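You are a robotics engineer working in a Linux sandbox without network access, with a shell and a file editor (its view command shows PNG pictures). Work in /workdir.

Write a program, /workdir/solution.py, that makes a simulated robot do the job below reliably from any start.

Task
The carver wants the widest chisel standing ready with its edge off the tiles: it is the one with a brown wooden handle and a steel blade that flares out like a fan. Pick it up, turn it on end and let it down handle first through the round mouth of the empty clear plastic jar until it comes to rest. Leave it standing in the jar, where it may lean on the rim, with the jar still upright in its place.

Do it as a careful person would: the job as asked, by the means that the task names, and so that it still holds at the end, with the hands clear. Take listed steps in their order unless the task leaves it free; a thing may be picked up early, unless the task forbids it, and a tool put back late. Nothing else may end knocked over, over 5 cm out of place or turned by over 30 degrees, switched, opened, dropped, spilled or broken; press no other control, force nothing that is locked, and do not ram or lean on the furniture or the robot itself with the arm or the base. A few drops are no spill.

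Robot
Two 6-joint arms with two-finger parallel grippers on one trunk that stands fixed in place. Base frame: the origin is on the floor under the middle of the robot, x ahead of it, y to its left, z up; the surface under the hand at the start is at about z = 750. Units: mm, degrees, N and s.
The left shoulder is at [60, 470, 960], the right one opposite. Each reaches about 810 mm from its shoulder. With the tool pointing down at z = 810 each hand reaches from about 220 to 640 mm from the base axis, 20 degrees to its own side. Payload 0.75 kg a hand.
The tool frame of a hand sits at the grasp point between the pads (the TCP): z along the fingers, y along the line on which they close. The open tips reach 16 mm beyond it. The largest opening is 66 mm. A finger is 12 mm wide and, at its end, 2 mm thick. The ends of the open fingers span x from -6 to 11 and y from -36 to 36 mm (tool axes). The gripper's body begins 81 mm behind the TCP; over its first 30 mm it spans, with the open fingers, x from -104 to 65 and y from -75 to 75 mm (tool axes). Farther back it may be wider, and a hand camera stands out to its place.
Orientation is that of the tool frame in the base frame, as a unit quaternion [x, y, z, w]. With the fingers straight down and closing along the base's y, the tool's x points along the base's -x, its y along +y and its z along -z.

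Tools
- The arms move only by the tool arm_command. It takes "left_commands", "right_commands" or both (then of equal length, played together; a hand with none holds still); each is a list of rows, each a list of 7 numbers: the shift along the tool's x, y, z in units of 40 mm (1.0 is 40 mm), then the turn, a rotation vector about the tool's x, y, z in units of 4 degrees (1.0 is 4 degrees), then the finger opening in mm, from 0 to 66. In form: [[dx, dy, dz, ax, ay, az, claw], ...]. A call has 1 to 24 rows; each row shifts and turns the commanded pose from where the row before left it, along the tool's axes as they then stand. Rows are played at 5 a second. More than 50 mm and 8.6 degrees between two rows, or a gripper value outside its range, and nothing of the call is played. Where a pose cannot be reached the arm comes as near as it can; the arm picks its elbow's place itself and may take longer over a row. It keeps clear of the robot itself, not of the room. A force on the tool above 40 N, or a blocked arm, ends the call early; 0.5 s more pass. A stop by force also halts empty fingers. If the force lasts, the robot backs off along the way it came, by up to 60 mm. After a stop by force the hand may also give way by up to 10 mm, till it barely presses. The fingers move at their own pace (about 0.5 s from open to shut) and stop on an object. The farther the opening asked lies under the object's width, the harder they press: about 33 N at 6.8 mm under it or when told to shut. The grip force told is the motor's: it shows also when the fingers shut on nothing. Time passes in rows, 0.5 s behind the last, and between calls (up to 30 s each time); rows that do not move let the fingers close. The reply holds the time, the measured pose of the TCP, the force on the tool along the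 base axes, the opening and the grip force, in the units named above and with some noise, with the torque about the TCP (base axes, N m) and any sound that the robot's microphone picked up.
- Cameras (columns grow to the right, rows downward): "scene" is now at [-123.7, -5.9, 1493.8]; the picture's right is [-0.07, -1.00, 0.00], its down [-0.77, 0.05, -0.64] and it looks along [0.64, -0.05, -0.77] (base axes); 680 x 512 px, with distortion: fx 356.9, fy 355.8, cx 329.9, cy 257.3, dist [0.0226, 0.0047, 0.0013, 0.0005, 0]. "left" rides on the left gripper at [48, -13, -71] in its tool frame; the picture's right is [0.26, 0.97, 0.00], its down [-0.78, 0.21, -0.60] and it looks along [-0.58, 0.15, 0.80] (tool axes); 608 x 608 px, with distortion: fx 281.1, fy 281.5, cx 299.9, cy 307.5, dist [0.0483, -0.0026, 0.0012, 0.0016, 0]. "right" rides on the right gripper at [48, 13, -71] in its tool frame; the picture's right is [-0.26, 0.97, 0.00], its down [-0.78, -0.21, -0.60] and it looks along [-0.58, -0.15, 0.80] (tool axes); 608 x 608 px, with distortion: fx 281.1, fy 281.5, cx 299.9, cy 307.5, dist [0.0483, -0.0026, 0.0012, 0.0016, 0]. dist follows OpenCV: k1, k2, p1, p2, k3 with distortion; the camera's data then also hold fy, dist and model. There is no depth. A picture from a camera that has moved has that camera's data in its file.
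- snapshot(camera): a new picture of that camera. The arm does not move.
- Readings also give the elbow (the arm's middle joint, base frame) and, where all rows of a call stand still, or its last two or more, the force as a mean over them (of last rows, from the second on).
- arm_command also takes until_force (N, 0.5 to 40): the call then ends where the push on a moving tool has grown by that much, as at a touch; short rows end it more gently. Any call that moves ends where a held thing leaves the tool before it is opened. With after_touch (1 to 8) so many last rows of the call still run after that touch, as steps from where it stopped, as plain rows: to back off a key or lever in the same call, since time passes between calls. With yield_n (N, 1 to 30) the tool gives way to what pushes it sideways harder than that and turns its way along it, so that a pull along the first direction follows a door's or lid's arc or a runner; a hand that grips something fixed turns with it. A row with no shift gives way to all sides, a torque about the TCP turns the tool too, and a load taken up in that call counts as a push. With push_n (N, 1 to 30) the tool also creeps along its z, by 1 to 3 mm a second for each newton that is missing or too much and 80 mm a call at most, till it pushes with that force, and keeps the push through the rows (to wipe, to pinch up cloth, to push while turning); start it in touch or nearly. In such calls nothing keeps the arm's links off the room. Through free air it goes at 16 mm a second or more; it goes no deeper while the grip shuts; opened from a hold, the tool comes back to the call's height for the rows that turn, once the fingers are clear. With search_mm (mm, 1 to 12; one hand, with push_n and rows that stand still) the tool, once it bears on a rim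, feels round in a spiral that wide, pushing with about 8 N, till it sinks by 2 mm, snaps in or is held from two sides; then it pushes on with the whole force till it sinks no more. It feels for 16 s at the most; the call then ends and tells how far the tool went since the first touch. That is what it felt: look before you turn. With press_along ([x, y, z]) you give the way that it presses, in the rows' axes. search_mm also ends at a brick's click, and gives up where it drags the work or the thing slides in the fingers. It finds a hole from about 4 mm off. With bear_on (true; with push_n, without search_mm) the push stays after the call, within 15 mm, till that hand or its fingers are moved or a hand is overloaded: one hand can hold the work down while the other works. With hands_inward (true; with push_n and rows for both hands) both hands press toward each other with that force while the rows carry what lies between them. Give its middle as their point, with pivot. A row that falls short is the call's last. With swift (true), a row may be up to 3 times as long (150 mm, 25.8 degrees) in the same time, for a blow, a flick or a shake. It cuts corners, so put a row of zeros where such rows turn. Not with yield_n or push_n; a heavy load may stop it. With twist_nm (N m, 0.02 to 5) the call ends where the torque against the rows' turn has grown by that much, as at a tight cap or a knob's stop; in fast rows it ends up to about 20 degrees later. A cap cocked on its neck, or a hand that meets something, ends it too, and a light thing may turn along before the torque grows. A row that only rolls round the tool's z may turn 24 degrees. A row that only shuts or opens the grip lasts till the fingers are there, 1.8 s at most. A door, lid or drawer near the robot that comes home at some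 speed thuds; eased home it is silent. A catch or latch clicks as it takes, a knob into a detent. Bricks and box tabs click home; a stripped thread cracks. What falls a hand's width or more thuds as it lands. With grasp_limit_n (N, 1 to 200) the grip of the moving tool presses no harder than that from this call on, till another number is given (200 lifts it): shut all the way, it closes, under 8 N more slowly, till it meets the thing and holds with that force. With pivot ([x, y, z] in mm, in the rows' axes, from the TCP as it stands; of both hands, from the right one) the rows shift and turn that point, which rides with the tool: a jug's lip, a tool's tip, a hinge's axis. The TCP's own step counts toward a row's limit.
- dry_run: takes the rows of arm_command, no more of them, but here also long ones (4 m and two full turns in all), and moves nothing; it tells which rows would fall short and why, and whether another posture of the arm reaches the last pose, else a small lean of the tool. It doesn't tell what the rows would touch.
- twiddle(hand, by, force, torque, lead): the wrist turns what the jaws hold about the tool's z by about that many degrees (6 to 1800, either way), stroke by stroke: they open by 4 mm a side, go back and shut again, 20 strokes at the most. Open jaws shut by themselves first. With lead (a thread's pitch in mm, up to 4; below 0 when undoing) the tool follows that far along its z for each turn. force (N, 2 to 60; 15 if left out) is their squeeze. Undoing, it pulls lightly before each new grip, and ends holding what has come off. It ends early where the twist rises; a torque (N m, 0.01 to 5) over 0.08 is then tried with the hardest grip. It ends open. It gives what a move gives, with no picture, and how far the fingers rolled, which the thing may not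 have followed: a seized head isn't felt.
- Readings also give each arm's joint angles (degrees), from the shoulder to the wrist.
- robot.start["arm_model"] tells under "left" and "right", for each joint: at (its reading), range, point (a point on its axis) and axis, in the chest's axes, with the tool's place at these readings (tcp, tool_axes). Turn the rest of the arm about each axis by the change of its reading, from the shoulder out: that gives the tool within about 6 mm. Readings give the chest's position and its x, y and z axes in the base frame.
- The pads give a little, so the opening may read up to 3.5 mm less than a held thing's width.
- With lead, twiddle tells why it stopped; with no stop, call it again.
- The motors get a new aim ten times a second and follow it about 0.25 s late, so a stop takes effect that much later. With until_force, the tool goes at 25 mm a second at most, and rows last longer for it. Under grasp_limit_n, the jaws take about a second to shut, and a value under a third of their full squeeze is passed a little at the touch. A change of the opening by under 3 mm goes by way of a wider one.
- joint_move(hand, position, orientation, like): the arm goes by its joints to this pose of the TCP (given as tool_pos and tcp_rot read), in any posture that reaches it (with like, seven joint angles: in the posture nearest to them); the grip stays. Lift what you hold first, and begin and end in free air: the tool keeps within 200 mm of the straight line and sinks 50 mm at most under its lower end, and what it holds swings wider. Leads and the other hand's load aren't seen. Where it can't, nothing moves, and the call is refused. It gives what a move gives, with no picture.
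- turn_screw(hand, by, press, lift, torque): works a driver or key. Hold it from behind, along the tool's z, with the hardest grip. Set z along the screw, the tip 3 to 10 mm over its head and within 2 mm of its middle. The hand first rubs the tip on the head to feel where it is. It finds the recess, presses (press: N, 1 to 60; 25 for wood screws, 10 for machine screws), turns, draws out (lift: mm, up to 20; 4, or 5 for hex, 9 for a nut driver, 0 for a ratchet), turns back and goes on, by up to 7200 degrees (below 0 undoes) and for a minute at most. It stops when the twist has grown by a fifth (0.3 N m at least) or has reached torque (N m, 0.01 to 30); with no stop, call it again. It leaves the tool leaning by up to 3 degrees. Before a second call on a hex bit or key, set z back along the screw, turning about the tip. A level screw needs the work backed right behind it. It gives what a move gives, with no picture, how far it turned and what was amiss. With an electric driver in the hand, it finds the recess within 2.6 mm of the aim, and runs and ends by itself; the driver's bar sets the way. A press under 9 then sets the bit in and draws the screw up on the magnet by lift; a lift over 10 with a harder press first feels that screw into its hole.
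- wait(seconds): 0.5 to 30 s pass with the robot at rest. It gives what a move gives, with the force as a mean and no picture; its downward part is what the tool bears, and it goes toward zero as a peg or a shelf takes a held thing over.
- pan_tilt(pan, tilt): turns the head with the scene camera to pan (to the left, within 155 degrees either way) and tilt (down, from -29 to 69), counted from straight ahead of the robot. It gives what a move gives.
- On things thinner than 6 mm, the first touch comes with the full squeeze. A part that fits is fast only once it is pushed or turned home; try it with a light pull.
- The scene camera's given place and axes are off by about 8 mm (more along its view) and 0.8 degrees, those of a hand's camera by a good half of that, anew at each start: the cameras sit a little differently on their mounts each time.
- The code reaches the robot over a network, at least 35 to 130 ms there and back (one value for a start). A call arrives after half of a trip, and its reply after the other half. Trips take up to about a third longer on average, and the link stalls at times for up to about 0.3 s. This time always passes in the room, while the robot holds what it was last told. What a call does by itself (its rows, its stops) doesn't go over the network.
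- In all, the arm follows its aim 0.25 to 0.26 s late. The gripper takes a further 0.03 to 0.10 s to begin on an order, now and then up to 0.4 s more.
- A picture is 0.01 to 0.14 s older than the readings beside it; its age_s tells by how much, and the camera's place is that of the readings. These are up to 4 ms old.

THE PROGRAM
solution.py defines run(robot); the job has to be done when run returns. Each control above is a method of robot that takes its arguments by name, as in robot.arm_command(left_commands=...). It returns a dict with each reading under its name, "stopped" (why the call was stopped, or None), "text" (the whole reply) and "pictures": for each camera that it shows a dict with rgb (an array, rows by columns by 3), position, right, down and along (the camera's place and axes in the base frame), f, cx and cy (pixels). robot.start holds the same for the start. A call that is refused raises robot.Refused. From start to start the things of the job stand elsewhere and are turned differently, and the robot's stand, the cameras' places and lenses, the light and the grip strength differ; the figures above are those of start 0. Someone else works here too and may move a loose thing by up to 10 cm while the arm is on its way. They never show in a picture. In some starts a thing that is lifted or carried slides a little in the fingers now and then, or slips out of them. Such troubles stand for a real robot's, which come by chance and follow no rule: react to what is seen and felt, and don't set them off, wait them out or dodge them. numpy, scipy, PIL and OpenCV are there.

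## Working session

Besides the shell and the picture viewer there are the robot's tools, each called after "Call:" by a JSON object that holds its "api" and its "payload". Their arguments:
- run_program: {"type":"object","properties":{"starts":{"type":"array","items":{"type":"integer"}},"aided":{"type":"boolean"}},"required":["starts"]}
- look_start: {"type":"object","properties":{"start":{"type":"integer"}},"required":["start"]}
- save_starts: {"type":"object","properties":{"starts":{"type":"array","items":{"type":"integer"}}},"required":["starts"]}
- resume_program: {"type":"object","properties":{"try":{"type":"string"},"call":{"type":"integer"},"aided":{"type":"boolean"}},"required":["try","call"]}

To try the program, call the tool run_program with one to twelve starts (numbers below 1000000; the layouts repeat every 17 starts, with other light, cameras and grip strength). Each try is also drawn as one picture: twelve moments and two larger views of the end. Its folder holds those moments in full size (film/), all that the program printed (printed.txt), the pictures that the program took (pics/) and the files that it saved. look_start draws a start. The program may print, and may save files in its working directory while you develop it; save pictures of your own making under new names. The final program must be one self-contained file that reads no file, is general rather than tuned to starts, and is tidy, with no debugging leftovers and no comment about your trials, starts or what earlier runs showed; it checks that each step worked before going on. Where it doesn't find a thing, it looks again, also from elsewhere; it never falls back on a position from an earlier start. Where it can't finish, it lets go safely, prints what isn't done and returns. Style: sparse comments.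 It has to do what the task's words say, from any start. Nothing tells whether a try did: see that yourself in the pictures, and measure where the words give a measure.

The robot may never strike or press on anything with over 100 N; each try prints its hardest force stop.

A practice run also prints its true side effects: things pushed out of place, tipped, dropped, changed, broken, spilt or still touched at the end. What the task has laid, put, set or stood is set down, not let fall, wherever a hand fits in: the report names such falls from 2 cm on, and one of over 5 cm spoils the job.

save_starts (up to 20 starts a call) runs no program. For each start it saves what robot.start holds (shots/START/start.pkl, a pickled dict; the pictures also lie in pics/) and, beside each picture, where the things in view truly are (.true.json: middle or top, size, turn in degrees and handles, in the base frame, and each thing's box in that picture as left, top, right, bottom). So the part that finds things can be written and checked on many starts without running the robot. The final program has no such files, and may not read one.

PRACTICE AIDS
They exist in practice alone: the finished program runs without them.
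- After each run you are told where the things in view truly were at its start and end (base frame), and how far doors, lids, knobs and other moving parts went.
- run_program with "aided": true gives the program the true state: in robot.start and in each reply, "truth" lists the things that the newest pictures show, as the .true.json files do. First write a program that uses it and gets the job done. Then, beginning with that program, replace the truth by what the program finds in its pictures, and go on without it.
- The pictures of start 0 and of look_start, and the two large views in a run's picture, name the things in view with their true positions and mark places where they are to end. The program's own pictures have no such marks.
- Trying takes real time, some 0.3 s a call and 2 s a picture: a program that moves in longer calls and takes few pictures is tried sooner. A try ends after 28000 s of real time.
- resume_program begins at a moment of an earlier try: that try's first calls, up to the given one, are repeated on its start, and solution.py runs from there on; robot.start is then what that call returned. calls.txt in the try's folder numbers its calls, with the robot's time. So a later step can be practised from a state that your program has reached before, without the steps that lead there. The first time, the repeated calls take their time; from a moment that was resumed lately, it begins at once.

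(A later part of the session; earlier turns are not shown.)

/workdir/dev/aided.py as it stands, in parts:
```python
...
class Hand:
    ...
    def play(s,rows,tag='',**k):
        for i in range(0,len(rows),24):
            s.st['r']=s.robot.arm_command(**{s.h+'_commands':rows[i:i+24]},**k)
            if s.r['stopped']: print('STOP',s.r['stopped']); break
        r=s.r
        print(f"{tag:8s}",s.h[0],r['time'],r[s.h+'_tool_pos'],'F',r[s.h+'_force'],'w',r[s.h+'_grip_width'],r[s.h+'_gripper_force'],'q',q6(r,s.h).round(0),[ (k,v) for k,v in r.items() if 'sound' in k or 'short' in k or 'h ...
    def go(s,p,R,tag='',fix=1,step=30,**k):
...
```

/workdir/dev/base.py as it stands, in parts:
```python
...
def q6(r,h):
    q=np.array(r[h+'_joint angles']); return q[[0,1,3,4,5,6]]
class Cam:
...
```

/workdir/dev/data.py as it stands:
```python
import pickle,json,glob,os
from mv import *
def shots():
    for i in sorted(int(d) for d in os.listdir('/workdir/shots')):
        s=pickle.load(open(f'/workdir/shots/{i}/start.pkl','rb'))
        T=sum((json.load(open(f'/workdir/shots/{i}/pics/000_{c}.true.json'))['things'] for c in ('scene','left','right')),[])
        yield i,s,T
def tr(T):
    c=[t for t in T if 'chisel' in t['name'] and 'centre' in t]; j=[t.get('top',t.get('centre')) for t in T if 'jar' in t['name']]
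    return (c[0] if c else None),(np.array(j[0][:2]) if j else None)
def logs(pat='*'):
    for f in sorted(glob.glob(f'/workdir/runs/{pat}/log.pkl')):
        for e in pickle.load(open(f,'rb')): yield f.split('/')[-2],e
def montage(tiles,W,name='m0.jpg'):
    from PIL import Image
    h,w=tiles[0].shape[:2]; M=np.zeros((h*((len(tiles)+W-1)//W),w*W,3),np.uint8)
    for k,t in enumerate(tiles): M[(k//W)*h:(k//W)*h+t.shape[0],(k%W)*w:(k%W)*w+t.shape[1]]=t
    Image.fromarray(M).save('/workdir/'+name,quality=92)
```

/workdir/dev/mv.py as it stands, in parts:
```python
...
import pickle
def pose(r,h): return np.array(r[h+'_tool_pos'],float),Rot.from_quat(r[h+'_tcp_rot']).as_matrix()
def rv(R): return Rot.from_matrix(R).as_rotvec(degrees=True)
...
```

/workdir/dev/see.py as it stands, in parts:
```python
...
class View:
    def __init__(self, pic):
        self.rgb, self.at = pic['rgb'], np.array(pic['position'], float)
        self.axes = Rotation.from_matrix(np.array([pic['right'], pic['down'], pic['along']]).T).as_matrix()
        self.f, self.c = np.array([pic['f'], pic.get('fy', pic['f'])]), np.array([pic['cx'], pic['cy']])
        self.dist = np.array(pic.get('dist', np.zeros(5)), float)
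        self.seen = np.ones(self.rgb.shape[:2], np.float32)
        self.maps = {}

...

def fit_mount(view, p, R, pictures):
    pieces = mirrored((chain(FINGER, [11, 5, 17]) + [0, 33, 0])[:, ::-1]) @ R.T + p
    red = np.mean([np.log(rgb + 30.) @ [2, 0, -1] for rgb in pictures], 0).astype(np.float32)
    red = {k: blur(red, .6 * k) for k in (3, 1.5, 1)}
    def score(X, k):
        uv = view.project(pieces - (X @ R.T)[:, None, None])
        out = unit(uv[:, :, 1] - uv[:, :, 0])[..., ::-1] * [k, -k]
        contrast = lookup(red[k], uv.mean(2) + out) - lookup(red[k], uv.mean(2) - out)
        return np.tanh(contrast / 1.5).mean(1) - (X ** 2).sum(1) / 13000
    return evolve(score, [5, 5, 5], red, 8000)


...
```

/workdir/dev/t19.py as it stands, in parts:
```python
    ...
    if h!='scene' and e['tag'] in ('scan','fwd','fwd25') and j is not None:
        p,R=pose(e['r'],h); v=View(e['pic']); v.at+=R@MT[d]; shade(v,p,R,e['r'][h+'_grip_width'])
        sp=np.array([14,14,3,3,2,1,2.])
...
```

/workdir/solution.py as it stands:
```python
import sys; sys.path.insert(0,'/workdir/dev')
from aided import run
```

```bash
cd /workdir/dev
cat > build.py <<'E'
import sys,re
L=open('/workdir/dev/main.py').read().split('\n')
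if 'debug' not in sys.argv: L=[l for l in L if not l.endswith('#D')]
s=re.sub(r'\n{4,}','\n\n\n','\n'.join(L))
open('/workdir/solution.py','w').write(s); compile(s,'s','exec'); print(len(L),'lines')
E
cat > main.py <<'E'
"""Stand the fan-bladed chisel, handle down, in the clear jar. Units: mm, degrees, N."""
import itertools

import cv2
import numpy as np
from scipy.spatial.transform import Rotation
np.set_printoptions(precision=1, suppress=True, linewidth=200)  #D
LOG = []  #D

X, Y, UP = np.eye(3)
TABLE, AXIS_Z, FLOOR, RIM = 750., 759.5, 753., 844.
LENGTH, GRIP_AT = 177., 96.5
TIP = np.array([2.6, 0, 16])
OPEN = 66
SIDES = {'left': -1, 'right': 1}


class Setback(Exception):
    """A step did not work out; the job is taken up again from a fresh look."""


def turn(vector):
    return Rotation.from_rotvec(vector, degrees=True).as_matrix()


def rotvec(R):
    return Rotation.from_matrix(R).as_rotvec(degrees=True)


def about_y(angle):
    c, s = np.cos(np.radians(angle)), np.sin(np.radians(angle))
    return np.array([[c, 0, s], [0, 1, 0], [-s, 0, c]])


def about_z(angle):
    c, s = np.cos(np.radians(angle)), np.sin(np.radians(angle))
    return np.array([[c, -s, 0], [s, c, 0], [0, 0, 1]])


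def angle(y, x):
    return np.degrees(np.arctan2(y, x))


def norm(v):
    return np.linalg.norm(v, axis=-1)


def unit(v):
    return v / (norm(v)[..., None] + 1e-9)


# ---- Pictures ----

def blur(image, sigma):
    return cv2.GaussianBlur(image, (0, 0), sigma)


def lookup(image, uv):
    rows = np.asarray(uv, np.float32).reshape(-1, uv.shape[-2], 2)
    return cv2.remap(image, rows, None, cv2.INTER_LINEAR).reshape(uv.shape[:-1] + image.shape[2:])


def edge_maps(rgb, seen):
    """Per pixel: the direction of a colour edge, as a double angle, and the way in which it gets paler."""
    r, g, b = cv2.split(blur(np.log(rgb.astype(np.float32) + 20), .8))
    dy, dx = np.gradient(cv2.merge([(r + g + b) / 3, 2.5 * (g - r), 2 * (b - g)]), axis=(0, 1))
    size = np.sqrt((dx * dx + dy * dy).sum(-1)) + 1e-6
    crest = (size / cv2.dilate(size, np.ones((3, 3)))) ** 2 * seen
    edge = crest / (size * (size + .04))
    pale = crest / (np.hypot(dx[..., 1], dy[..., 1]) + .04)
    maps = [(dx * dx - dy * dy).sum(-1) * edge, 2 * (dx * dy).sum(-1) * edge, dx[..., 1] * pale, dy[..., 1] * pale]
    return np.stack(maps, -1).astype(np.float32)


def probes(uv, weights):
    """Where the pieces of an outline lie in a picture, and what each expects of the edge maps there."""
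    x, y = np.moveaxis(unit(uv[..., 1, :] - uv[..., 0, :]), -1, 0)
    edge, pale = weights.T / weights[:, 0].sum()
    return uv.mean(-2), np.stack([edge * (y * y - x * x), -2 * edge * x * y, pale * y, -pale * x], -1)


class View:
    def __init__(self, picture):
        self.rgb, self.at = picture['rgb'], np.array(picture['position'], float)
        self.axes = Rotation.from_matrix(np.array([picture[k] for k in ('right', 'down', 'along')]).T).as_matrix()
        self.f = np.array([picture['f'], picture.get('fy', picture['f'])])
        self.centre = np.array([picture['cx'], picture['cy']])
        self.dist = picture.get('dist', np.zeros(5))
        self.seen = np.ones(self.rgb.shape[:2], np.float32)
        self.maps = {}

    def project(self, points):
        q = (points - self.at) @ self.axes
        x, y = np.moveaxis(q[..., :2] / np.maximum(q[..., 2:], 1), -1, 0)
        k1, k2, p1, p2, k3 = self.dist
        r = np.minimum(x * x + y * y, 4)
        k = 1 + r * (k1 + r * (k2 + r * k3))
        u = x * k + 2 * p1 * x * y + p2 * (r + 2 * x * x)
        v = y * k + 2 * p2 * x * y + p1 * (r + 2 * y * y)
        return np.stack([u, v], -1) * self.f + self.centre

    def match(self, pieces, weights, scale):
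        if not self.maps:
            self.maps[0] = edge_maps(self.rgb, self.seen)
        if scale not in self.maps:
            self.maps[scale] = blur(self.maps[0], scale) * (.5 + scale)
        uv, expected = probes(self.project(pieces), weights)
        return (lookup(self.maps[scale], uv) * expected).sum((-1, -2))


def evolve(score, spread, scales, draws, tries=1, size=72):
    """Differential evolution from coarse to fine; every second try starts round the best so far."""
    rng, best = np.random.default_rng(0), (None, -np.inf)
    for n in range(tries):
        pool = rng.normal(size=(draws, len(spread))) * spread
        if n % 2:
            pool = best[0] + .4 * pool
        for scale in scales[n % 2:]:
            scores = score(pool, scale)
            keep = np.argsort(-scores)[:size]
            pool, scores = pool[keep], scores[keep]
            for _ in range(14):
                a, b = pool[rng.integers(size, size=(2, size))]
                lead = pool[np.argsort(-scores)[rng.integers(size // 6, size=size)]]
                new = pool + rng.uniform(.2, .9, (size, 1)) * (lead - pool + a - b)
                new += rng.normal(size=pool.shape) * spread * .004 * scale
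                gained = score(new, scale)
                won = gained > scores
                pool[won], scores[won] = new[won], gained[won]
        if scores.max() > best[1]:
            best = pool[scores.argmax()], scores.max()
    return best


# ---- Outlines of the chisel, the jar and the fingers ----

def chain(corners, counts):
    c = np.array(corners, float)
    points = np.concatenate([np.linspace(a, b, n, endpoint=False) for a, b, n in zip(c, c[1:], counts)] + [c[-1:]])
    return np.stack([points[:-1], points[1:]], 1)


def arc(x, radius, start, end, n):
    angles = np.radians(np.linspace(start, end, n + 1))
    return chain([(x, radius * np.cos(a), radius * np.sin(a)) for a in angles], [1] * n)


def mirrored(pieces):
    return np.concatenate([pieces, pieces[:, ::-1] * [1, -1, 1]])


def outline(*parts):
    """Joins parts, each with its weight as an edge and its weight for being paler inside."""
    return np.concatenate([p[0] for p in parts]), np.concatenate([[p[1:]] * len(p[0]) for p in parts])


def placed(pieces, origin, axes):
    return np.moveaxis(np.tensordot(axes, pieces, (-1, -1)), -3, -1) + origin[..., None, None, :]


HANDLE = outline((mirrored(chain([(2, -9.5, 0), (48, -9.9, 0), (93, -8.9, 0)], [5, 5])), 1, .5),
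                 (mirrored(chain([(93, -8.8, 0), (105, -8.8, 0)], [1])), 1, .3),
                 (arc(0, 9.5, 30, 150, 3), 1.3, .5), (arc(93, 8.8, 20, 160, 3), 1, 0),
                 (arc(105, 8.8, 20, 160, 3), .5, 0), (mirrored(arc(105, 8.8, 180, 230, 1)), 1, 0))
BLADE = outline((mirrored(chain([(111, -3, 1.5), (124.5, -3, 1.5), (172, -14.1, 1.5), (177, -15, 1)], [2, 8, 1])), 1, 1),
                (chain([(172, -14.1, 1.5), (172, 14.1, 1.5)], [4]), .7, .3),
                (chain([(177, -15, 1), (177, 15, 1)], [4]), 1, .5))
CHISEL_WEIGHTS = np.concatenate([HANDLE[1], BLADE[1]])
JAR, JAR_WEIGHTS = outline((arc(0, 40.3, 0, 360, 24), 1, 1), (arc(0, 36.2, 360, 0, 24), .6, .6),
                           (arc(-92, 36, 0, 360, 24), .8, .8))
JAR = JAR[..., [1, 2, 0]]
FINGER = chain([(-19.8, 5.7, -28), (-2.7, .6, 16), (7.9, .6, 16), (12.1, 15.4, -10)], [17, 5, 11])
FINGER_SHADE = chain([(18.9, 120, -52), (18.9, 39, -52), (7.9, .6, 16), (-2.7, .6, 16), (-33, 9.6, -62),
                      (-33, 120, -62)], [12] * 5)[:, 0]


class Chisel:
    """The middle of the butt, and axes: x toward the edge, z across the flat of the blade."""

    def __init__(self, butt, axes, score=0.):
        self.butt, self.axes, self.score = butt, axes, score
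        self.along = axes[..., 0]

    def point(self, s):
        return self.butt + s * self.along

    def moved(self, p, R):
        return Chisel(p + R @ self.butt, R @ self.axes, self.score)

    def seen_from(self, p, R):
        return self.moved(-R.T @ p, R.T)

    def outline(self, eye):
        side = unit(np.cross(eye - self.butt, self.along))
        facing = np.stack([self.along, side, np.cross(self.along, side)], -1)
        return np.concatenate([placed(HANDLE[0], self.butt, facing), placed(BLADE[0], self.butt, self.axes)], -3)

    def fitted(self, view, spread, scales=(6, 3, 1.5, .8), draws=4000, tries=4, pale=1., prior=.002):
        """The best match nearby; spread gives shifts along and turns about its own axes at the grip."""
        spread, weights = np.array(spread, float), CHISEL_WEIGHTS * [1, pale]

        def varied(x):
            axes = self.axes @ turn(x[..., 3:] * [0, 1, 1]) @ turn(x[..., 3:] * X)
            return self.point(GRIP_AT) + x[..., :3] @ self.axes.T - GRIP_AT * axes[..., 0], axes

        def score(x, scale):
            return view.match(Chisel(*varied(x)).outline(view.at), weights, scale) - prior * norm(x / spread) ** 2

        x, best = evolve(score, spread, scales, draws, tries)
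        return Chisel(*varied(x), best)


def lying(middle, yaw):
    axes = about_z(yaw)
    return Chisel(middle - axes[:, 0] * LENGTH / 2, axes)


def likeness(view, chisel):
    """The outline's score, plus how far there is a grey fan at one end and a browner handle at the other."""
    s, y = np.meshgrid(np.arange(-14, 188, 2.), np.arange(-22, 23, 2.))
    shape = blur((abs(y) < np.interp(s, [0, 105, 106, 124, 177], [9, 9, 3, 3, 15], 0, 0)).astype(np.float32), 1)
    across = unit(np.cross(UP, chisel.along))
    rgb = lookup(view.rgb, view.project(chisel.point(s[..., None]) + y[..., None] * across)).astype(float)
    logs = np.log(rgb + 20)
    brown = logs[..., 0] - logs[..., 2]

    def agrees(values, part):
        return unit(values - values.mean()) @ unit(shape[part] - shape[part].mean())

    fan, handle = s > 110, s < 100
    colours = logs[handle] - logs[handle].mean(0)
    wood = colours @ np.linalg.lstsq(colours, shape[handle], rcond=None)[0]
    form = agrees(rgb[fan, 2], fan) + agrees(-brown[fan], fan) + agrees(wood, handle)
    blade_tint, handle_tint = (np.median(brown[(shape > .8) & part]) for part in (s > 135, s < 90))
    return chisel.score + form / 4 + 2 * np.clip(handle_tint - blade_tint - .15, -.15, 0) + min(.25 - blade_tint, 0)


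def chisel_candidates(view, count, step=3., reach=34):
    """Slides the outline, at every heading, over a top view of the bench."""
    grid = np.stack(np.meshgrid(np.arange(110, 700, step), np.arange(600, -520, -step), [AXIS_Z]), -1)[:, :, 0]
    uv = view.project(grid)
    seen = cv2.erode((lookup(view.seen, uv) > .99).astype(np.float32), np.ones((5, 5)))
    top = lookup(blur(view.rgb, .35 * step * view.f[0] / (view.at[2] - TABLE)), uv)
    maps = cv2.split(blur(edge_maps(top, seen), 1))
    best, yaws = np.zeros(seen.shape), np.zeros(seen.shape)
    for yaw in range(0, 360, 4):
        pieces = lying(np.zeros(3), yaw).outline(UP * 1000)
        at, expected = probes(pieces[..., :2] * [1, -1] / step + reach, CHISEL_WEIGHTS)
        kernel = np.zeros((2 * reach + 1, 2 * reach + 1, 4), np.float32)
        np.add.at(kernel, tuple(at.round().astype(int).T[::-1]), expected)
        score = sum(cv2.filter2D(m, -1, k) for m, k in zip(maps, cv2.split(kernel)))
        yaws[score > best] = yaw
        best = np.maximum(best, score)
    for _ in range(count):
        i = np.unravel_index(best.argmax(), best.shape)
        yield lying(grid[i], yaws[i])
        best[norm(grid - grid[i]) < 20] = 0


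def find_chisel(view, expected=None):
    """The most chisel-like thing lying in the picture, with its likeness."""
    if view.at[2] > 1300:
        found = [c.fitted(view, [4, 4, 1, 15, .5, 3], (1.5, .7), 200, 1) for c in chisel_candidates(view, 14)]
    else:
        found = [c.fitted(view, [9, 7, 12, 15, 3, 3], draws=2000, tries=2) for c in chisel_candidates(view, 5)]
        if expected:
            found.append(expected.fitted(view, [16, 16, 12, 15, 3.5, 4]))
    return max(((c, likeness(view, c)) for c in found), key=lambda f: f[1])


def fit_jar(view, mouth, spread, lean=2.5, scales=(4, 2, .8), draws=4000, tries=3):
    """The middle of the jar's mouth near a guess, with the score of its outline."""
    spread = np.array([*spread, lean, lean], float)

    def score(x, scale):
        pieces = placed(JAR, mouth + x[:, :3], turn(x[:, [3, 4, 4]] * [1, 1, 0]))
        return view.match(pieces, JAR_WEIGHTS, scale) - .004 * norm(x / spread) ** 2

    x, best = evolve(score, spread, scales, draws, tries)
    return mouth + x[:3], best


def find_jar(view):
    far = view.at[2] > 1300
    grid = np.stack(np.meshgrid(np.arange(200, 660, 5.), np.arange(-520, 420, 5.), [RIM]), -1).reshape(-1, 3)
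    scores = np.concatenate([view.match(placed(JAR, part, np.eye(3)), JAR_WEIGHTS, 1.5 if far else 3)
                             for part in np.array_split(grid, 8)])
    found = []
    for _ in range(5):
        guess = grid[scores.argmax()]
        scores[norm(grid - guess) < 25] = -1
        found.append(fit_jar(view, guess, [4, 4, 4], 1, (1.5, .7), 200, 1) if far else fit_jar(view, guess, [7, 7, 9]))
    return max(found, key=lambda f: f[1])


def fit_mount(view, p, R, pictures):
    """How far the hand camera sits off its given place, from the outline of the open fingers."""
    pieces = placed(mirrored(FINGER + Y * OPEN / 2), p, R)
    red = np.mean([np.log(rgb + 30.) @ [2, 0, -1] for rgb in pictures], 0).astype(np.float32)
    red = {k: blur(red, .6 * k) for k in (3, 1.5, 1)}

    def score(x, k):
        uv = view.project(pieces - (x @ R.T)[:, None, None])
        out = unit(uv[:, :, 1] - uv[:, :, 0])[..., ::-1] * [k, -k]
        contrast = lookup(red[k], uv.mean(2) + out) - lookup(red[k], uv.mean(2) - out)
        return np.tanh(contrast / 1.5).mean(1) - norm(x) ** 2 / 13000

    return evolve(score, np.full(3, 5.), list(red), 8000, 2)[0]


# ---- Kinematics and planning ----

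UPPER_ARM, FOREARM, HAND, ELBOW_OFFSET = 305.8, 300., 199.7, 11.2
JOINT_LOW, JOINT_HIGH = np.array([[-167, -96, 28, -168, 16, -170], [167, 62, 166, 168, 120, 170]])
HAND_POINTS = np.array(
    [(a * min(10.3 - .33 * z, 28), b * (27 - .2 * z), z) for z in (16, 0, -20, -50, -75) for a in (-1, 1) for b in (-1, 1)]
    + list(itertools.product((-27, 27), (-75, -38, 0, 38, 75), (-80, -110)))
    + list(itertools.product((45, 66), (-25, 25), (-64, -82)))
    + [(x, y, z) for x, z in ((-104, -108), (-88, -83), (-60, -95), (-70, -130)) for y in (-35, 0, 35)]
    + list(itertools.product((-32, 32), (-32, 32), (-150, -200, -230))))
PLATFORM_X, PLATFORM_Z = 176., 833.
HOVER = 140.


def shoulder(side):
    return np.array([60., -470 * SIDES[side], 960])


def forward(side, q):
    sign = SIDES[side]
    base = about_z(sign * q[0])
    forearm = base @ about_y(q[1] + q[2])
    R = forearm @ about_z(sign * q[3]) @ about_y(q[4]) @ about_z(sign * q[5])
    elbow = shoulder(side) + UPPER_ARM * base @ about_y(q[1] + ELBOW_OFFSET)[:, 2]
    return elbow + FOREARM * forearm[:, 2] + HAND * R[:, 2], R


def inverse(side, p, R):
    """The joint angles for a pose of the tool, or None where it is out of easy reach."""
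    sign, wrist = SIDES[side], p - HAND * R[:, 2] - shoulder(side)
    cos = (wrist @ wrist - UPPER_ARM ** 2 - FOREARM ** 2) / (2 * UPPER_ARM * FOREARM)
    if abs(cos) > 1:
        return None
    sin, heading = np.sqrt(1 - cos ** 2), angle(wrist[1], wrist[0])
    lean = angle(norm(wrist[:2]), wrist[2]) - angle(FOREARM * sin, UPPER_ARM + FOREARM * cos)
    M = (about_z(heading) @ about_y(lean + angle(sin, cos))).T @ R
    q = np.array([sign * heading, lean - ELBOW_OFFSET, angle(sin, cos) + ELBOW_OFFSET, sign * angle(M[1, 2], M[0, 2]),
                  angle(norm(M[:2, 2]), M[2, 2]), sign * angle(M[2, 1], -M[2, 0])])
    return q if (JOINT_LOW < q).all() and (q < JOINT_HIGH).all() else None


def postures(side, poses):
    """Joint angles along nearby poses, or None where one is out of reach or the wrist would have to unwind."""
    qs = [inverse(side, *pose) for pose in poses]
    if any(q is None for q in qs) or np.ptp(qs, axis=0).max() > 100:
        return None
    return np.array(qs)


def strain(qs):
    """Grows as the arm nears a stretched or folded elbow, a straight wrist or a joint's end."""
    over = [50 - qs[:, 2], qs[:, 2] - 145, 35 - qs[:, 4], qs[:, 4] - 112, abs(qs[:, 3]) - 155, abs(qs[:, 5]) - 158]
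    return np.maximum(np.max(over, 1), 0).sum() / 2


def corner_gap(beside, above):
    return np.where((beside > 0) & (above > 0), np.hypot(beside, above), np.maximum(beside, above)).min()


def platform_gap(points):
    return corner_gap(points[:, 0] - PLATFORM_X, points[:, 2] - PLATFORM_Z)


def jar_gap(points, mouth):
    return corner_gap(norm(points[:, :2] - mouth[:2]) - 40, points[:, 2] - RIM)


def grasp_pose(chisel, style):
    """The tool over the ferrule with its fingertips on the tiles, leaning back toward the blade."""
    pitch, roll, skew = style
    across = unit(np.cross(chisel.along, UP))
    R = np.array([chisel.along, across, np.cross(chisel.along, across)]).T
    R = R @ about_z(skew) @ turn(X * roll) @ about_y(-pitch)
    return chisel.point(GRIP_AT) - UP * 7 - R @ TIP, R


def nominal_hold(style):
    chisel = lying(np.zeros(3), 0)
    return chisel.seen_from(*grasp_pose(chisel, (*style[:2], 0)))


def upright_turn(held, heading):
    """The tool's axes with the held chisel on end, or as near to that as keeps the hand off the bench."""
    pitch = np.clip(angle(-held.along[2], held.along[0]), 22, 65)
    return about_z(heading) @ about_y(90 + pitch) @ about_z(180)


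def over_jar(held, R, mouth, height):
    """The tool's place with the butt so far above the mouth and the part below the rim centred."""
    middle = held.point(max(-height / 2, 0))
    return np.r_[mouth[:2] - (R @ middle)[:2], mouth[2] + height - (R @ held.butt)[2]]


def look_place(side, held, R, mouth):
    """A place from which the hand camera sees the jar through the gap between the fingers."""
    return over_jar(held, R, mouth, 45) + unit(R[:, 2] * [1, 1, 0]) * 40 + R[:, 1] * 22 * SIDES[side]


def placings(side, held, mouth):
    """(cost, heading, posture for the look) for each heading from which that arm can stand the chisel in the jar."""
    found, mouth = [], np.r_[mouth[:2], RIM]
    for heading in range(-180, 180, 10):
        R = upright_turn(held, heading)
        down = over_jar(held, R, mouth, FLOOR - RIM)
        places = [look_place(side, held, R, mouth), over_jar(held, R, mouth, 40), down, down - R[:, 2] * 70 + UP * 20]
        qs = postures(side, [(p, R) for p in places])
        gap = platform_gap(HAND_POINTS @ R.T + down)
        if qs is not None and gap > 20:
            found.append((strain(qs[:3]) + max(60 - gap, 0) / 4, heading, qs[0]))
    return found


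def best_placing(options, q):
    return min(((cost + abs(look - q).sum() / 40, heading) for cost, heading, look in options), default=(np.inf, None))


def grasps(side, chisel, mouth):
    """(cost, style, posture) for each way in which that arm can take the lying chisel."""
    chisel = lying(np.r_[chisel.point(LENGTH / 2)[:2], AXIS_Z], angle(chisel.along[1], chisel.along[0]))
    for style in itertools.product((28, 22, 16, 10, 4), (0, 8, -8, 15, -15), (0, 6, -6)):
        p, R = grasp_pose(chisel, style)
        qs = postures(side, [(p, R), (p - R[:, 2] * HOVER, R), (p + UP * 130, R)])
        points = HAND_POINTS @ R.T + p
        gap = min(platform_gap(points), jar_gap(points, mouth) - 5)
        if qs is not None and gap > 6:
            yield 28 - style[0] + abs(style[1]) + abs(style[2]) + strain(qs[:1]) + max(22 - gap, 0), style, qs[2]


def plan(chisel, mouth):
    """The cheapest (cost, side, style) by which one arm takes the chisel and brings it into the jar."""
    best = np.inf, None, None
    for side in SIDES:
        options = {}
        for cost, style, q in grasps(side, chisel, mouth):
            if style[0] not in options:
                options[style[0]] = placings(side, nominal_hold((style[0], 0, 0)), mouth)
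            cost += best_placing(options[style[0]], q)[0]
            if cost < best[0]:
                best = cost, side, style
    return best


# ---- Motion ----

class Arm:
    def __init__(self, robot, side):
        self.robot, self.side, self.claw, self.holding = robot, side, OPEN, False
        self.read(robot.start)
        view = View(robot.start['pictures'][side])
        self.eye, self.eye_axes = self.R.T @ (view.at - self.p), self.R.T @ view.axes
        self.finger_pictures, self.mount = [view.rgb], np.zeros(3)

    def read(self, reply):
        self.p = np.array(reply[self.side + '_tool_pos'], float)
        self.R = Rotation.from_quat(reply[self.side + '_tcp_rot']).as_matrix()
        self.q = np.delete(reply[self.side + '_joint angles'], 2)
        self.width, self.support = reply[self.side + '_grip_width'], reply[self.side + '_force'][2]
        self.time = reply['time']  #D

    def play(self, rows):
        for i in range(0, len(rows), 24):
            commands = [[*map(float, row), float(self.claw)] for row in rows[i:i + 24]]
            reply = self.robot.arm_command(**{self.side + '_commands': commands})
            self.read(reply)
            LOG.append(dict(kind='move', r={k: v for k, v in reply.items() if k != 'pictures'}, rows=commands, side=self.side))  #D
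            if self.holding and (self.width < 1.5 or 'left the tool' in str(reply['stopped'])):
                self.holding = False
                raise Setback('the chisel slipped out of the fingers')
            if reply['stopped']:
                raise Setback('the arm stopped: ' + reply['stopped'])

    def follow(self, poses, step=30., swing=6.):
        """Rows are relative, so starting from the measured pose also takes out the arm's sag."""
        rows, p, R = [], self.p, self.R
        for goal, axes in poses:
            shift, twist = goal - p, rotvec(R.T @ axes)
            n = int(max(norm(shift) / step, norm(twist) / swing)) + 1
            for _ in range(n):
                rows.append([*(R.T @ shift / n / 40), *(twist / n / 4)])
                R = R @ turn(twist / n)
            p = goal
        self.play(rows)

    def go(self, p, R, step=20., within=3.):
        for _ in range(3):
            self.follow([(p, R)], step)
            if norm(self.p - p) < within:
                break

    def shift(self, by, step=20.):
        self.follow([(self.p + by, self.R)], step)

    def grip(self, opening):
        self.claw = opening
        self.play(np.zeros((3, 6)))

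    def travel(self, p, R, load=None):
        """Goes by the joints, first up and last down as far as is needed to pass over what stands on the bench."""
        points = np.vstack([HAND_POINTS] + ([load.butt, load.point(LENGTH)] if load else []))
        for height in range(900, 1150, 25):
            ends = [np.r_[place[:2], max(place[2], height)] for place in (self.p, p)]
            a, b = self.q if height <= self.p[2] else inverse(self.side, ends[0], self.R), inverse(self.side, ends[1], R)
            if a is None or b is None:
                continue
            path = [forward(self.side, q) for q in np.linspace(a, b, int(abs(b - a).max() / 5) + 2)]
            if min((points @ axes[2] + place[2]).min() for place, axes in path) > RIM + 25:
                self.follow(path, 45, 8)
                return self.go(p, R, within=8)
        raise Setback('no clear way for the arm was found')

    def park(self):
        place = np.array([300, -520 * SIDES[self.side], 1050.])
        if norm(self.p - place) > 30:
            self.travel(place, about_y(180))

    def touch_down(self, expected, slack):
        """Lowers the hand until it stops following, near the expected height, then eases the push off."""
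        behind = 0
        while self.p[2] > expected - slack:
            before = self.p[2]
            self.shift(-3 * UP)
            behind = behind + 1 if before - self.p[2] < .9 else 0
            print(f'{self.p[2] - expected:.1f}/{self.support:.0f}', end=' ')  #D
            if behind >= (2 if self.p[2] < expected + slack / 2 else 5) or (behind and self.support > 28):
                self.shift(UP * min(3 * behind + 1, 10))
                print('touch', round(self.p[2] - expected, 1), self.support)  #D
                return
        raise Setback('nothing was felt under the hand')

    def look(self):
        picture = self.robot.snapshot(camera=self.side)
        LOG.append(dict(kind='pic', cam=self.side, pic=picture['pictures'][self.side], truth=picture.get('truth'), time=self.time, w=self.width))  #D
        view = View(picture['pictures'][self.side])
        self.R = view.axes @ self.eye_axes.T
        self.p = view.at - self.R @ self.eye
        if self.width > OPEN - 1 and len(self.finger_pictures) < 4:
            self.finger_pictures.append(view.rgb)
            self.mount = fit_mount(view, self.p, self.R, self.finger_pictures)
        view.at += self.R @ self.mount
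        for sign in (1, -1):
            shade = view.project((FINGER_SHADE + Y * self.width / 2) * [1, sign, 1] @ self.R.T + self.p)
            cv2.fillPoly(view.seen, [shade.round().astype(np.int32)], 0)
        view.seen = cv2.erode(view.seen, np.ones((7, 7)))
        LOG[-1].update(p=self.p, R=self.R, mount=self.mount, fits=[])  #D
        return view


def note(tag, arm=None, **fits):  #D
    e = [e for e in LOG if e['kind'] == 'pic'][-1]; e['tag'] = tag; text = f'[{e["time"]:.0f}] {tag}'  #D
    for k, v in fits.items():  #D
        if isinstance(v, Chisel):  #D
            e['fits'].append(('chisel', v.butt, v.axes)); t = v.seen_from(arm.p, arm.R) if arm else v  #D
            text += f' {k} s={v.score:.2f} grip={t.point(GRIP_AT) - TIP * bool(arm)} ' + (f'pitch={angle(-t.along[2], t.along[0]):.0f} skew={angle(t.along[1], 1):.1f}' if arm else f'yaw={angle(v.along[1], v.along[0]):.0f}')  #D
        else:  #D
            if k == 'mouth': e['fits'].append(('jar', v))  #D
            text += f' {k}={round(float(v), 2) if np.isscalar(v) else v}'  #D
    print(text)  #D


# ---- The job ----

class Job:
    def __init__(self, robot):
        self.robot, self.arms = robot, {side: Arm(robot, side) for side in SIDES}
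        self.arm = self.chisel = self.mouth = self.held = None

    def scene(self):
        picture = self.robot.snapshot(camera='scene')
        LOG.append(dict(kind='pic', cam='scene', pic=picture['pictures']['scene'], truth=picture.get('truth'), time=max(a.time for a in self.arms.values()), fits=[]))  #D
        return View(picture['pictures']['scene'])

    def views(self):
        """Pictures of the bench: from the head, then from either hand."""
        for arm in self.arms.values():
            arm.park()
        self.robot.pan_tilt(pan=0, tilt=55)
        yield self.scene()
        for side, y in (('left', 300), ('left', 80), ('right', -200)):
            for x, pitch in ((330, 198), (380, 172)):
                self.arms[side].travel(np.array([x, y, 1030.]), about_y(pitch))
                yield self.arms[side].look()
            if y < 100:
                self.arms[side].park()

    def survey(self):
        chisel, jar = (None, 0), (None, 0)
        for view in self.views():
            if chisel[1] < 1.15:
                chisel = max(chisel, find_chisel(view), key=lambda f: f[1])
            if jar[1] < .55:
                jar = max(jar, find_jar(view), key=lambda f: f[1])
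            note('survey', chisel=chisel[0], like=chisel[1], mouth=jar[0], js=jar[1])  #D
            if chisel[1] >= 1.15 and jar[1] >= .55:
                break
        if chisel[1] < .9 or jar[1] < .45:
            raise Setback('the %s was not found' % ('chisel' if chisel[1] < .9 else 'jar'))
        self.chisel, self.mouth = chisel[0], jar[0]

    def hover(self):
        """Brings a hand over the chisel, planning anew if a close look finds it elsewhere; returns the grasp."""
        for _ in range(4):
            cost, side, style = plan(self.chisel, self.mouth)
            print('plan', round(cost), side, style)  #D
            if side is None:
                raise Setback('the chisel lies out of reach')
            self.arm = arm = self.arms[side]
            next(other for other in self.arms.values() if other is not arm).park()
            p, R = grasp_pose(self.chisel, style)
            arm.travel(p - R[:, 2] * HOVER, R)
            view = arm.look()
            found, like = find_chisel(view, self.chisel)
            note('hover', arm, chisel=found, like=like, mount=arm.mount)  #D
            if like < 1:
                raise Setback('the chisel is no longer where it was seen')
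            before, self.chisel = self.chisel, found
            if norm(found.point(GRIP_AT) - before.point(GRIP_AT)) < 45 and found.along @ before.along > .98:
                return style
        raise Setback('the chisel keeps turning up elsewhere')

    def track(self, spread):
        self.chisel = self.chisel.fitted(self.arm.look(), spread)
        note('track', self.arm, chisel=self.chisel)  #D
        if self.chisel.score < .6:
            raise Setback('the chisel is no longer where it was seen')

    def pick(self):
        style = self.hover()
        arm = self.arm
        for back in (75, 35):
            p, R = grasp_pose(self.chisel, style)
            arm.go(p - R[:, 2] * back, R)
            self.track([6, 6, 6, 6, 2.5, 2])
        arm.claw = 44
        for _ in range(5):
            aim = self.chisel.point(GRIP_AT) - R @ TIP
            arm.follow([(aim + UP * 2, R)], 10)
            self.track([3, 3, 3, 3, 1.5, 1])
            off = self.chisel.point(GRIP_AT) - arm.p - arm.R @ TIP
            if abs(off @ self.chisel.along) < 2.5 and abs(off @ R[:, 1]) < 2.5 and off[2] > -8:
                break
        if norm(off[:2]) > 6:
            raise Setback('the hand could not be lined up with the chisel')
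        arm.grip(25)
        arm.touch_down(arm.p[2] + off[2] - 6, 14)
        arm.grip(0)
        if not 14 < arm.width < 21:
            raise Setback('the fingers did not close on the handle')
        arm.holding = True
        self.held = nominal_hold(style)
        self.check_hold()  #D
        arm.shift(UP * 45, 10)
        self.check_hold()

    def check_hold(self, view=None):
        """Follows the chisel in the fingers; a slide is believed only if it explains the picture clearly better."""
        arm = self.arm
        view = view or arm.look()
        before = self.held.moved(arm.p, arm.R)
        near = before.fitted(view, [2, 1.2, 2, 5, 2.5, 1], pale=.4, prior=.004)
        far = before.fitted(view, [6, 1.5, 4, 15, 12, 2], (8, 4, 2, .8), tries=6, pale=.4, prior=.004)
        self.held = (far if far.score > near.score + .05 else near).seen_from(arm.p, arm.R)
        note('hold', arm, held=self.held.moved(arm.p, arm.R), near=near.score, far=far.score, w=arm.width)  #D

    def reach_jar(self):
        """Turns the chisel on end and finds the jar's mouth from above; returns the heading of the hand."""
        arm = self.arm
        arm.shift(UP * (900 - arm.p[2]))
        for _ in range(4):
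            cost, heading = best_placing(placings(arm.side, self.held, self.mouth), arm.q)
            print('placing', round(cost), heading)  #D
            if heading is None:
                raise Setback('the jar is out of reach of the hand that holds the chisel')
            R = upright_turn(self.held, heading)
            arm.travel(look_place(arm.side, self.held, R, self.mouth), R, self.held)
            view = arm.look()
            self.check_hold(view)
            mouth, score = fit_jar(view, np.r_[self.mouth[:2], RIM], [18, 18, 7], tries=5)
            note('look', mouth=mouth, js=score, was=self.mouth)  #D
            if score > .42:
                self.mouth = mouth
                return heading
            self.mouth = self.find_jar_again()
        raise Setback('the jar was not found under the hand')

    def find_jar_again(self):
        arm = self.arm
        mouth, score = find_jar(self.scene())
        note('again', mouth=mouth, js=score)  #D
        if score < .55:
            arm.travel(np.array([330, -400 * SIDES[arm.side], 960.]), about_y(170), self.held)
            mouth, score = find_jar(self.scene())
            note('again', mouth=mouth, js=score)  #D
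        if score < .5:
            raise Setback('the jar was not found')
        return mouth

    def line_up(self, heading):
        """Centres the butt just over the mouth; False if the jar is no longer seen there."""
        arm = self.arm
        for height in (40, 18, 18, 18):
            R = upright_turn(self.held, heading)
            arm.go(over_jar(self.held, R, self.mouth, height), R)
            view = arm.look()
            self.check_hold(view)
            self.mouth, score = fit_jar(view, self.mouth, [5, 5, 3])
            off = norm((over_jar(self.held, arm.R, self.mouth, 0) - arm.p)[:2])
            note('line', mouth=self.mouth, js=score, off=off)  #D
            if score < .25:
                return False
            if height < 20 and off < 6:
                break
        return off < 10

    def stand_in_jar(self):
        arm = self.arm
        if not any(self.line_up(self.reach_jar()) for _ in range(3)):
            raise Setback('the chisel could not be lined up with the jar')
        R = arm.R
        for height in (-20, -50, -75):
            arm.follow([(over_jar(self.held, R, self.mouth, height), R)], 10)
        self.check_hold()  #D
        arm.touch_down(over_jar(self.held, R, self.mouth, FLOOR - RIM)[2], 22)
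        self.check_hold()  #D
        arm.holding = False
        arm.grip(28)
        arm.shift(UP * 14, 7)
        arm.grip(56)
        arm.shift(-R[:, 2] * 70 + UP * 10, 10)
        arm.look(); note('back')  #D
        arm.shift(UP * 60 - R[:, 2] * 20)
        arm.claw = OPEN
        arm.look(); note('end')  #D
        arm.park()
        self.scene(); note('end')  #D

    def let_go(self):
        arm = self.arm
        if arm is None:
            return
        if arm.holding:
            return
        arm.grip(44)
        if arm.p[2] < 900:
            arm.shift(UP * (900 - arm.p[2]))
        arm.grip(OPEN)


def run(robot):
    try: return run_(robot)  #D
    finally: __import__('pickle').dump(LOG, open('log2.pkl', 'wb'))  #D
def run_(robot):  #D
    job = Job(robot)
    for _ in range(5):
        try:
            job.survey()
            job.pick()
            job.stand_in_jar()
            print('The chisel stands in the jar.')
            return
        except Setback as setback:
            print('Setback:', setback)
            job.let_go()
    print('Not done: the chisel is not standing in the jar.')
E
cat > t21.py <<'E'
from main import *
import data,time
c=lying(np.array([400,0,AXIS_Z]),0); p,R=grasp_pose(c,(28,0,0)); print(p,R.round(2).tolist()); h=nominal_hold((28,0,0)); print(h.butt,h.along*100,h.axes[:,2]*100, (upright_turn(h,0)@h.along)*100,upright_turn(h,0)[:,2]*100)
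for i,s,T in data.shots():
    if i>16: break
    c,j=data.tr(T); t=time.time(); ch=lying(np.r_[c['centre'][:2],AXIS_Z],c['yaw']); m=np.r_[j,RIM]
    cost,side,style=plan(ch,m)
    if side is None: print(i,'none'); continue
    q=inverse(side,*grasp_pose(ch,style)); o=placings(side,nominal_hold(style),m); c2,hd=best_placing(o,q)
    print(i,c['centre'][:2],c['yaw'],j,round(cost),side,style,q.round(),hd,len(o),[x[2].round() for x in o if x[1]==hd][0],round(time.time()-t,1))
E
python t21.py
```

```text
[413.2   0.  767.8] [[0.88, 0.0, -0.47], [0.0, -1.0, 0.0], [-0.47, 0.0, -0.88]]
[-85.9   0.   55.1] [ 88.3   0.  -46.9] [-46.9   0.  -88.3] [  0.   0. 100.] [ 88.3   0.  -46.9]
0 [356.0, 253.0] -6.0 [380. -18.] 10 left (28, 0, 0) [  30.   41.   92.   11.   74. -162.] 0 14 [ 69.  33.  75. -67.  64. -82.] 0.2
1 [372.0, 331.0] 139.0 [480. -12.] 23 left (28, 8, 0) [  11.   19.  142.   95.   20. -120.] -20 9 [  55.   34.   73.  -65.   34. -101.] 0.2
2 [253.0, 47.0] -96.0 [430. -42.] 23 right (28, -15, 0) [ 60.  42.  90.  45.  34. -55.] 10 14 [ 59.  24.  91. -75.  44. -82.] 0.4
3 [290.0, 134.0] -118.0 [430.  42.] 13 left (28, -8, 0) [ 65.  45.  84. -18.  75. 134.] -110 14 [34. 41. 62. 64. 72. 85.] 0.4
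4 [318.0, -112.0] 179.0 [ 430. -349.] 6 right (28, 0, 0) [ 67.  32. 111. -48.  36. 107.] -60 22 [ 40.  10. 112. -61.  83. -57.] 0.4
5 [379.0, 10.0] 12.0 [ 377. -100.] 23 left (28, -15, 0) [  43.   61.   52.   32.   75. -139.] -30 7 [  67.   37.   68.  -63.   36. -103.] 0.2
6 [377.0, 176.0] 92.0 [ 380. -149.] 14 left (28, 0, 0) [  31.   29.  117.   55.   29. -105.] -40 5 [  66.   47.   51.  -47.   32. -125.] 0.2
7 [402.0, 121.0] -168.0 [ 416. -100.] 7 left (28, 0, 0) [ 57.  38.  98. -42.  42. 100.] -20 7 [  66.   45.   54.  -60.   47. -105.] 0.3
8 [303.0, 300.0] 144.0 [380. 117.] 31 left (28, 15, 0) [  20.   16.  153.  122.   24. -132.] -80 19 [ 33.  12. 109.  83.  40.  73.] 0.3
9 [371.0, 88.0] 63.0 [ 336. -100.] 7 left (28, 0, 0) [  39.   41.   92.   38.   48. -105.] -100 7 [ 53.  42.  59.  62.  47. 101.] 0.1
10 none
11 [249.0, 86.0] -82.0 [380. -37.] 16 right (28, 0, -6) [ 65.  47.  80.  31.  35. -62.] -30 15 [ 69.  38.  67. -61.  91. -73.] 0.3
12 [317.0, 145.0] 129.0 [ 380. -116.] 27 left (16, 0, 0) [ 52.  25. 121.  -1.  19.   1.] -90 6 [ 52.  48.  52.  67.  38. 102.] 0.2
13 [450.0, -6.0] -87.0 [ 430. -216.] 4 right (28, 0, 0) [ 42.  52.  68.  31.  45. -70.] -70 20 [ 52.  31.  79. -51. 106. -56.] 0.2
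14 [238.0, 287.0] -110.0 [380. 149.] 32 left (22, -15, 0) [ 55.  26. 122. -12.  57. 131.] -90 20 [ 26.  15. 110.  85.  57.  62.] 0.2
15 [348.0, -61.0] 171.0 [ 430. -337.] 6 right (28, 0, 0) [ 67.  41.  91. -38.  47. 102.] -90 21 [ 39.  23.  92. -46. 107. -48.] 0.4
16 [419.0, 27.0] 163.0 [480. -69.] 7 left (28, 0, 0) [ 58.  44.  85. -34.  34.  67.] -20 5 [  58.   45.   53.  -56.   41. -111.] 0.2
```

```bash
cd /workdir/dev; cat > t22.py <<'E'
from main import *
import data,time,base
for i,s,T in data.shots():
    if i!=10: continue
    c,j=data.tr(T); ch=lying(np.r_[c['centre'][:2],AXIS_Z],c['yaw']); m=np.r_[j,RIM]; print(c['centre'],c['yaw'],j)
    for side in SIDES:
        print(side,len(list(grasps(side,ch,m))),len(placings(side,nominal_hold((28,0,0)),m)))
        for st in [(28,0,0),(28,15,0),(28,-15,0),(16,0,0),(16,15,0),(16,-15,0),(4,0,0)]:
            p,R=grasp_pose(ch,st); P=HAND_POINTS@R.T+p; print(st,[q.round() for q in base.ik(side,p,R)],round(platform_gap(P)),round(jar_gap(P,m)))
    break
E
python t22.py
```

```text
[263.0, 64.0, 759.0] 100.0 [ 430. -176.]
left 38 0
(28, 0, 0) [array([ 58.,  28., 120.,  59.,  12., -78.]), array([  58.,   28.,  120., -121.,  -12.,  102.])] 0 219
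(28, 15, 0) [array([ 51.,  31., 115.,  62.,  29., -79.]), array([  51.,   31.,  115., -118.,  -29.,  101.])] 23 208
(28, -15, 0) [array([  66.,   27.,  123., -103.,    7.,   84.]), array([ 66.,  27., 123.,  77.,  -7., -96.])] -16 233
(16, 0, 0) [array([ 61.,  30., 111.,  12.,  25., -30.]), array([  61.,   30.,  111., -168.,  -25.,  150.])] 6 192
(16, 15, 0) [array([ 54.,  33., 105.,  34.,  38., -51.]), array([  54.,   33.,  105., -146.,  -38.,  129.])] 35 177
(16, -15, 0) [array([ 68.,  29., 114., -32.,  21.,  15.]), array([  68.,   29.,  114.,  148.,  -21., -165.])] -16 208
(4, 0, 0) [array([ 63.,  34., 100.,   2.,  43., -19.]), array([  63.,   34.,  100., -178.,  -43.,  161.])] 15 161
right 0 19
(28, 0, 0) [] 0 219
(28, 15, 0) [] 23 208
(28, -15, 0) [] -16 233
(16, 0, 0) [] 6 192
(16, 15, 0) [] 35 177
(16, -15, 0) [array([ 77.,  76.,  18., -20.,  95., 159.]), array([ 77.,  76.,  18., 160., -95., -21.])] -16 208
(4, 0, 0) [array([ 70.,  65.,  38.,  -2.,  81., 151.]), array([ 70.,  65.,  38., 178., -81., -29.])] 15 161
```

```bash
cd /workdir/dev; sed -i 's/unit(R\[:, 2\] \* \[1, 1, 0\]) \* 40 + R/unit(R[:, 2] * [1, 1, 0]) * 10 + R/' main.py; python t21.py | grep -E "^(5|6|10|12) "; cat > t23.py <<'E'
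from main import *
import data,time
rng=np.random.default_rng(0); bad=0;n=0
for i,s,T in data.shots():
    if i>16: break
    c,j=data.tr(T); o=[]
    for what in ('noise','chisel','jar'):
      k=0
      for _ in range(12):
        a=rng.uniform(0,360); d=about_z(a)[:,0]*rng.uniform(40,100)
        e=rng.normal(size=(2,3))*[9,9,0]
        ch=lying(np.r_[c['centre'][:2],AXIS_Z]+e[0]+d*(what=='chisel'),c['yaw']+rng.normal()*(20 if what=='chisel' else 2)); m=np.r_[j,RIM]+e[1]+d*(what=='jar')
        if min(ch.butt[0],ch.point(177)[0])<150: continue
        k+=plan(ch,m)[1] is None
      o.append(k)
    print(i,o,end='; ')
E
python t23.py
```

```text
5 [379.0, 10.0] 12.0 [ 377. -100.] 23 left (28, -15, 0) [  43.   61.   52.   32.   75. -139.] -100 8 [ 47.  44.  56.  62.  53. 100.] 0.2
6 [377.0, 176.0] 92.0 [ 380. -149.] 11 left (28, 0, 0) [  31.   29.  117.   55.   29. -105.] -30 6 [  71.   43.   57.  -59.   42. -107.] 0.3
10 [263.0, 64.0] 100.0 [ 430. -176.] 35 left (28, 15, 0) [ 51.  31. 115.  62.  29. -79.] -40 1 [  64.   53.   39.  -39.   35. -134.] 0.2
12 [317.0, 145.0] 129.0 [ 380. -116.] 27 left (16, 0, 0) [ 52.  25. 121.  -1.  19.   1.] -90 7 [50. 42. 63. 74. 38. 93.] 0.3
0 [0, 0, 0]; 1 [0, 0, 0]; 2 [0, 2, 0]; 3 [0, 1, 0]; 4 [0, 1, 0]; 5 [0, 2, 3]; 6 [0, 0, 1]; 7 [0, 0, 0]; 8 [0, 3, 0]; 9 [0, 0, 0]; 10 [5, 4, 5]; 11 [0, 3, 0]; 12 [0, 1, 1]; 13 [0, 1, 0]; 14 [0, 3, 1]; 15 [0, 0, 0]; 16 [0, 2, 1]; 
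```

```bash
cd /workdir/dev; python build.py debug
```

```text
774 lines
```

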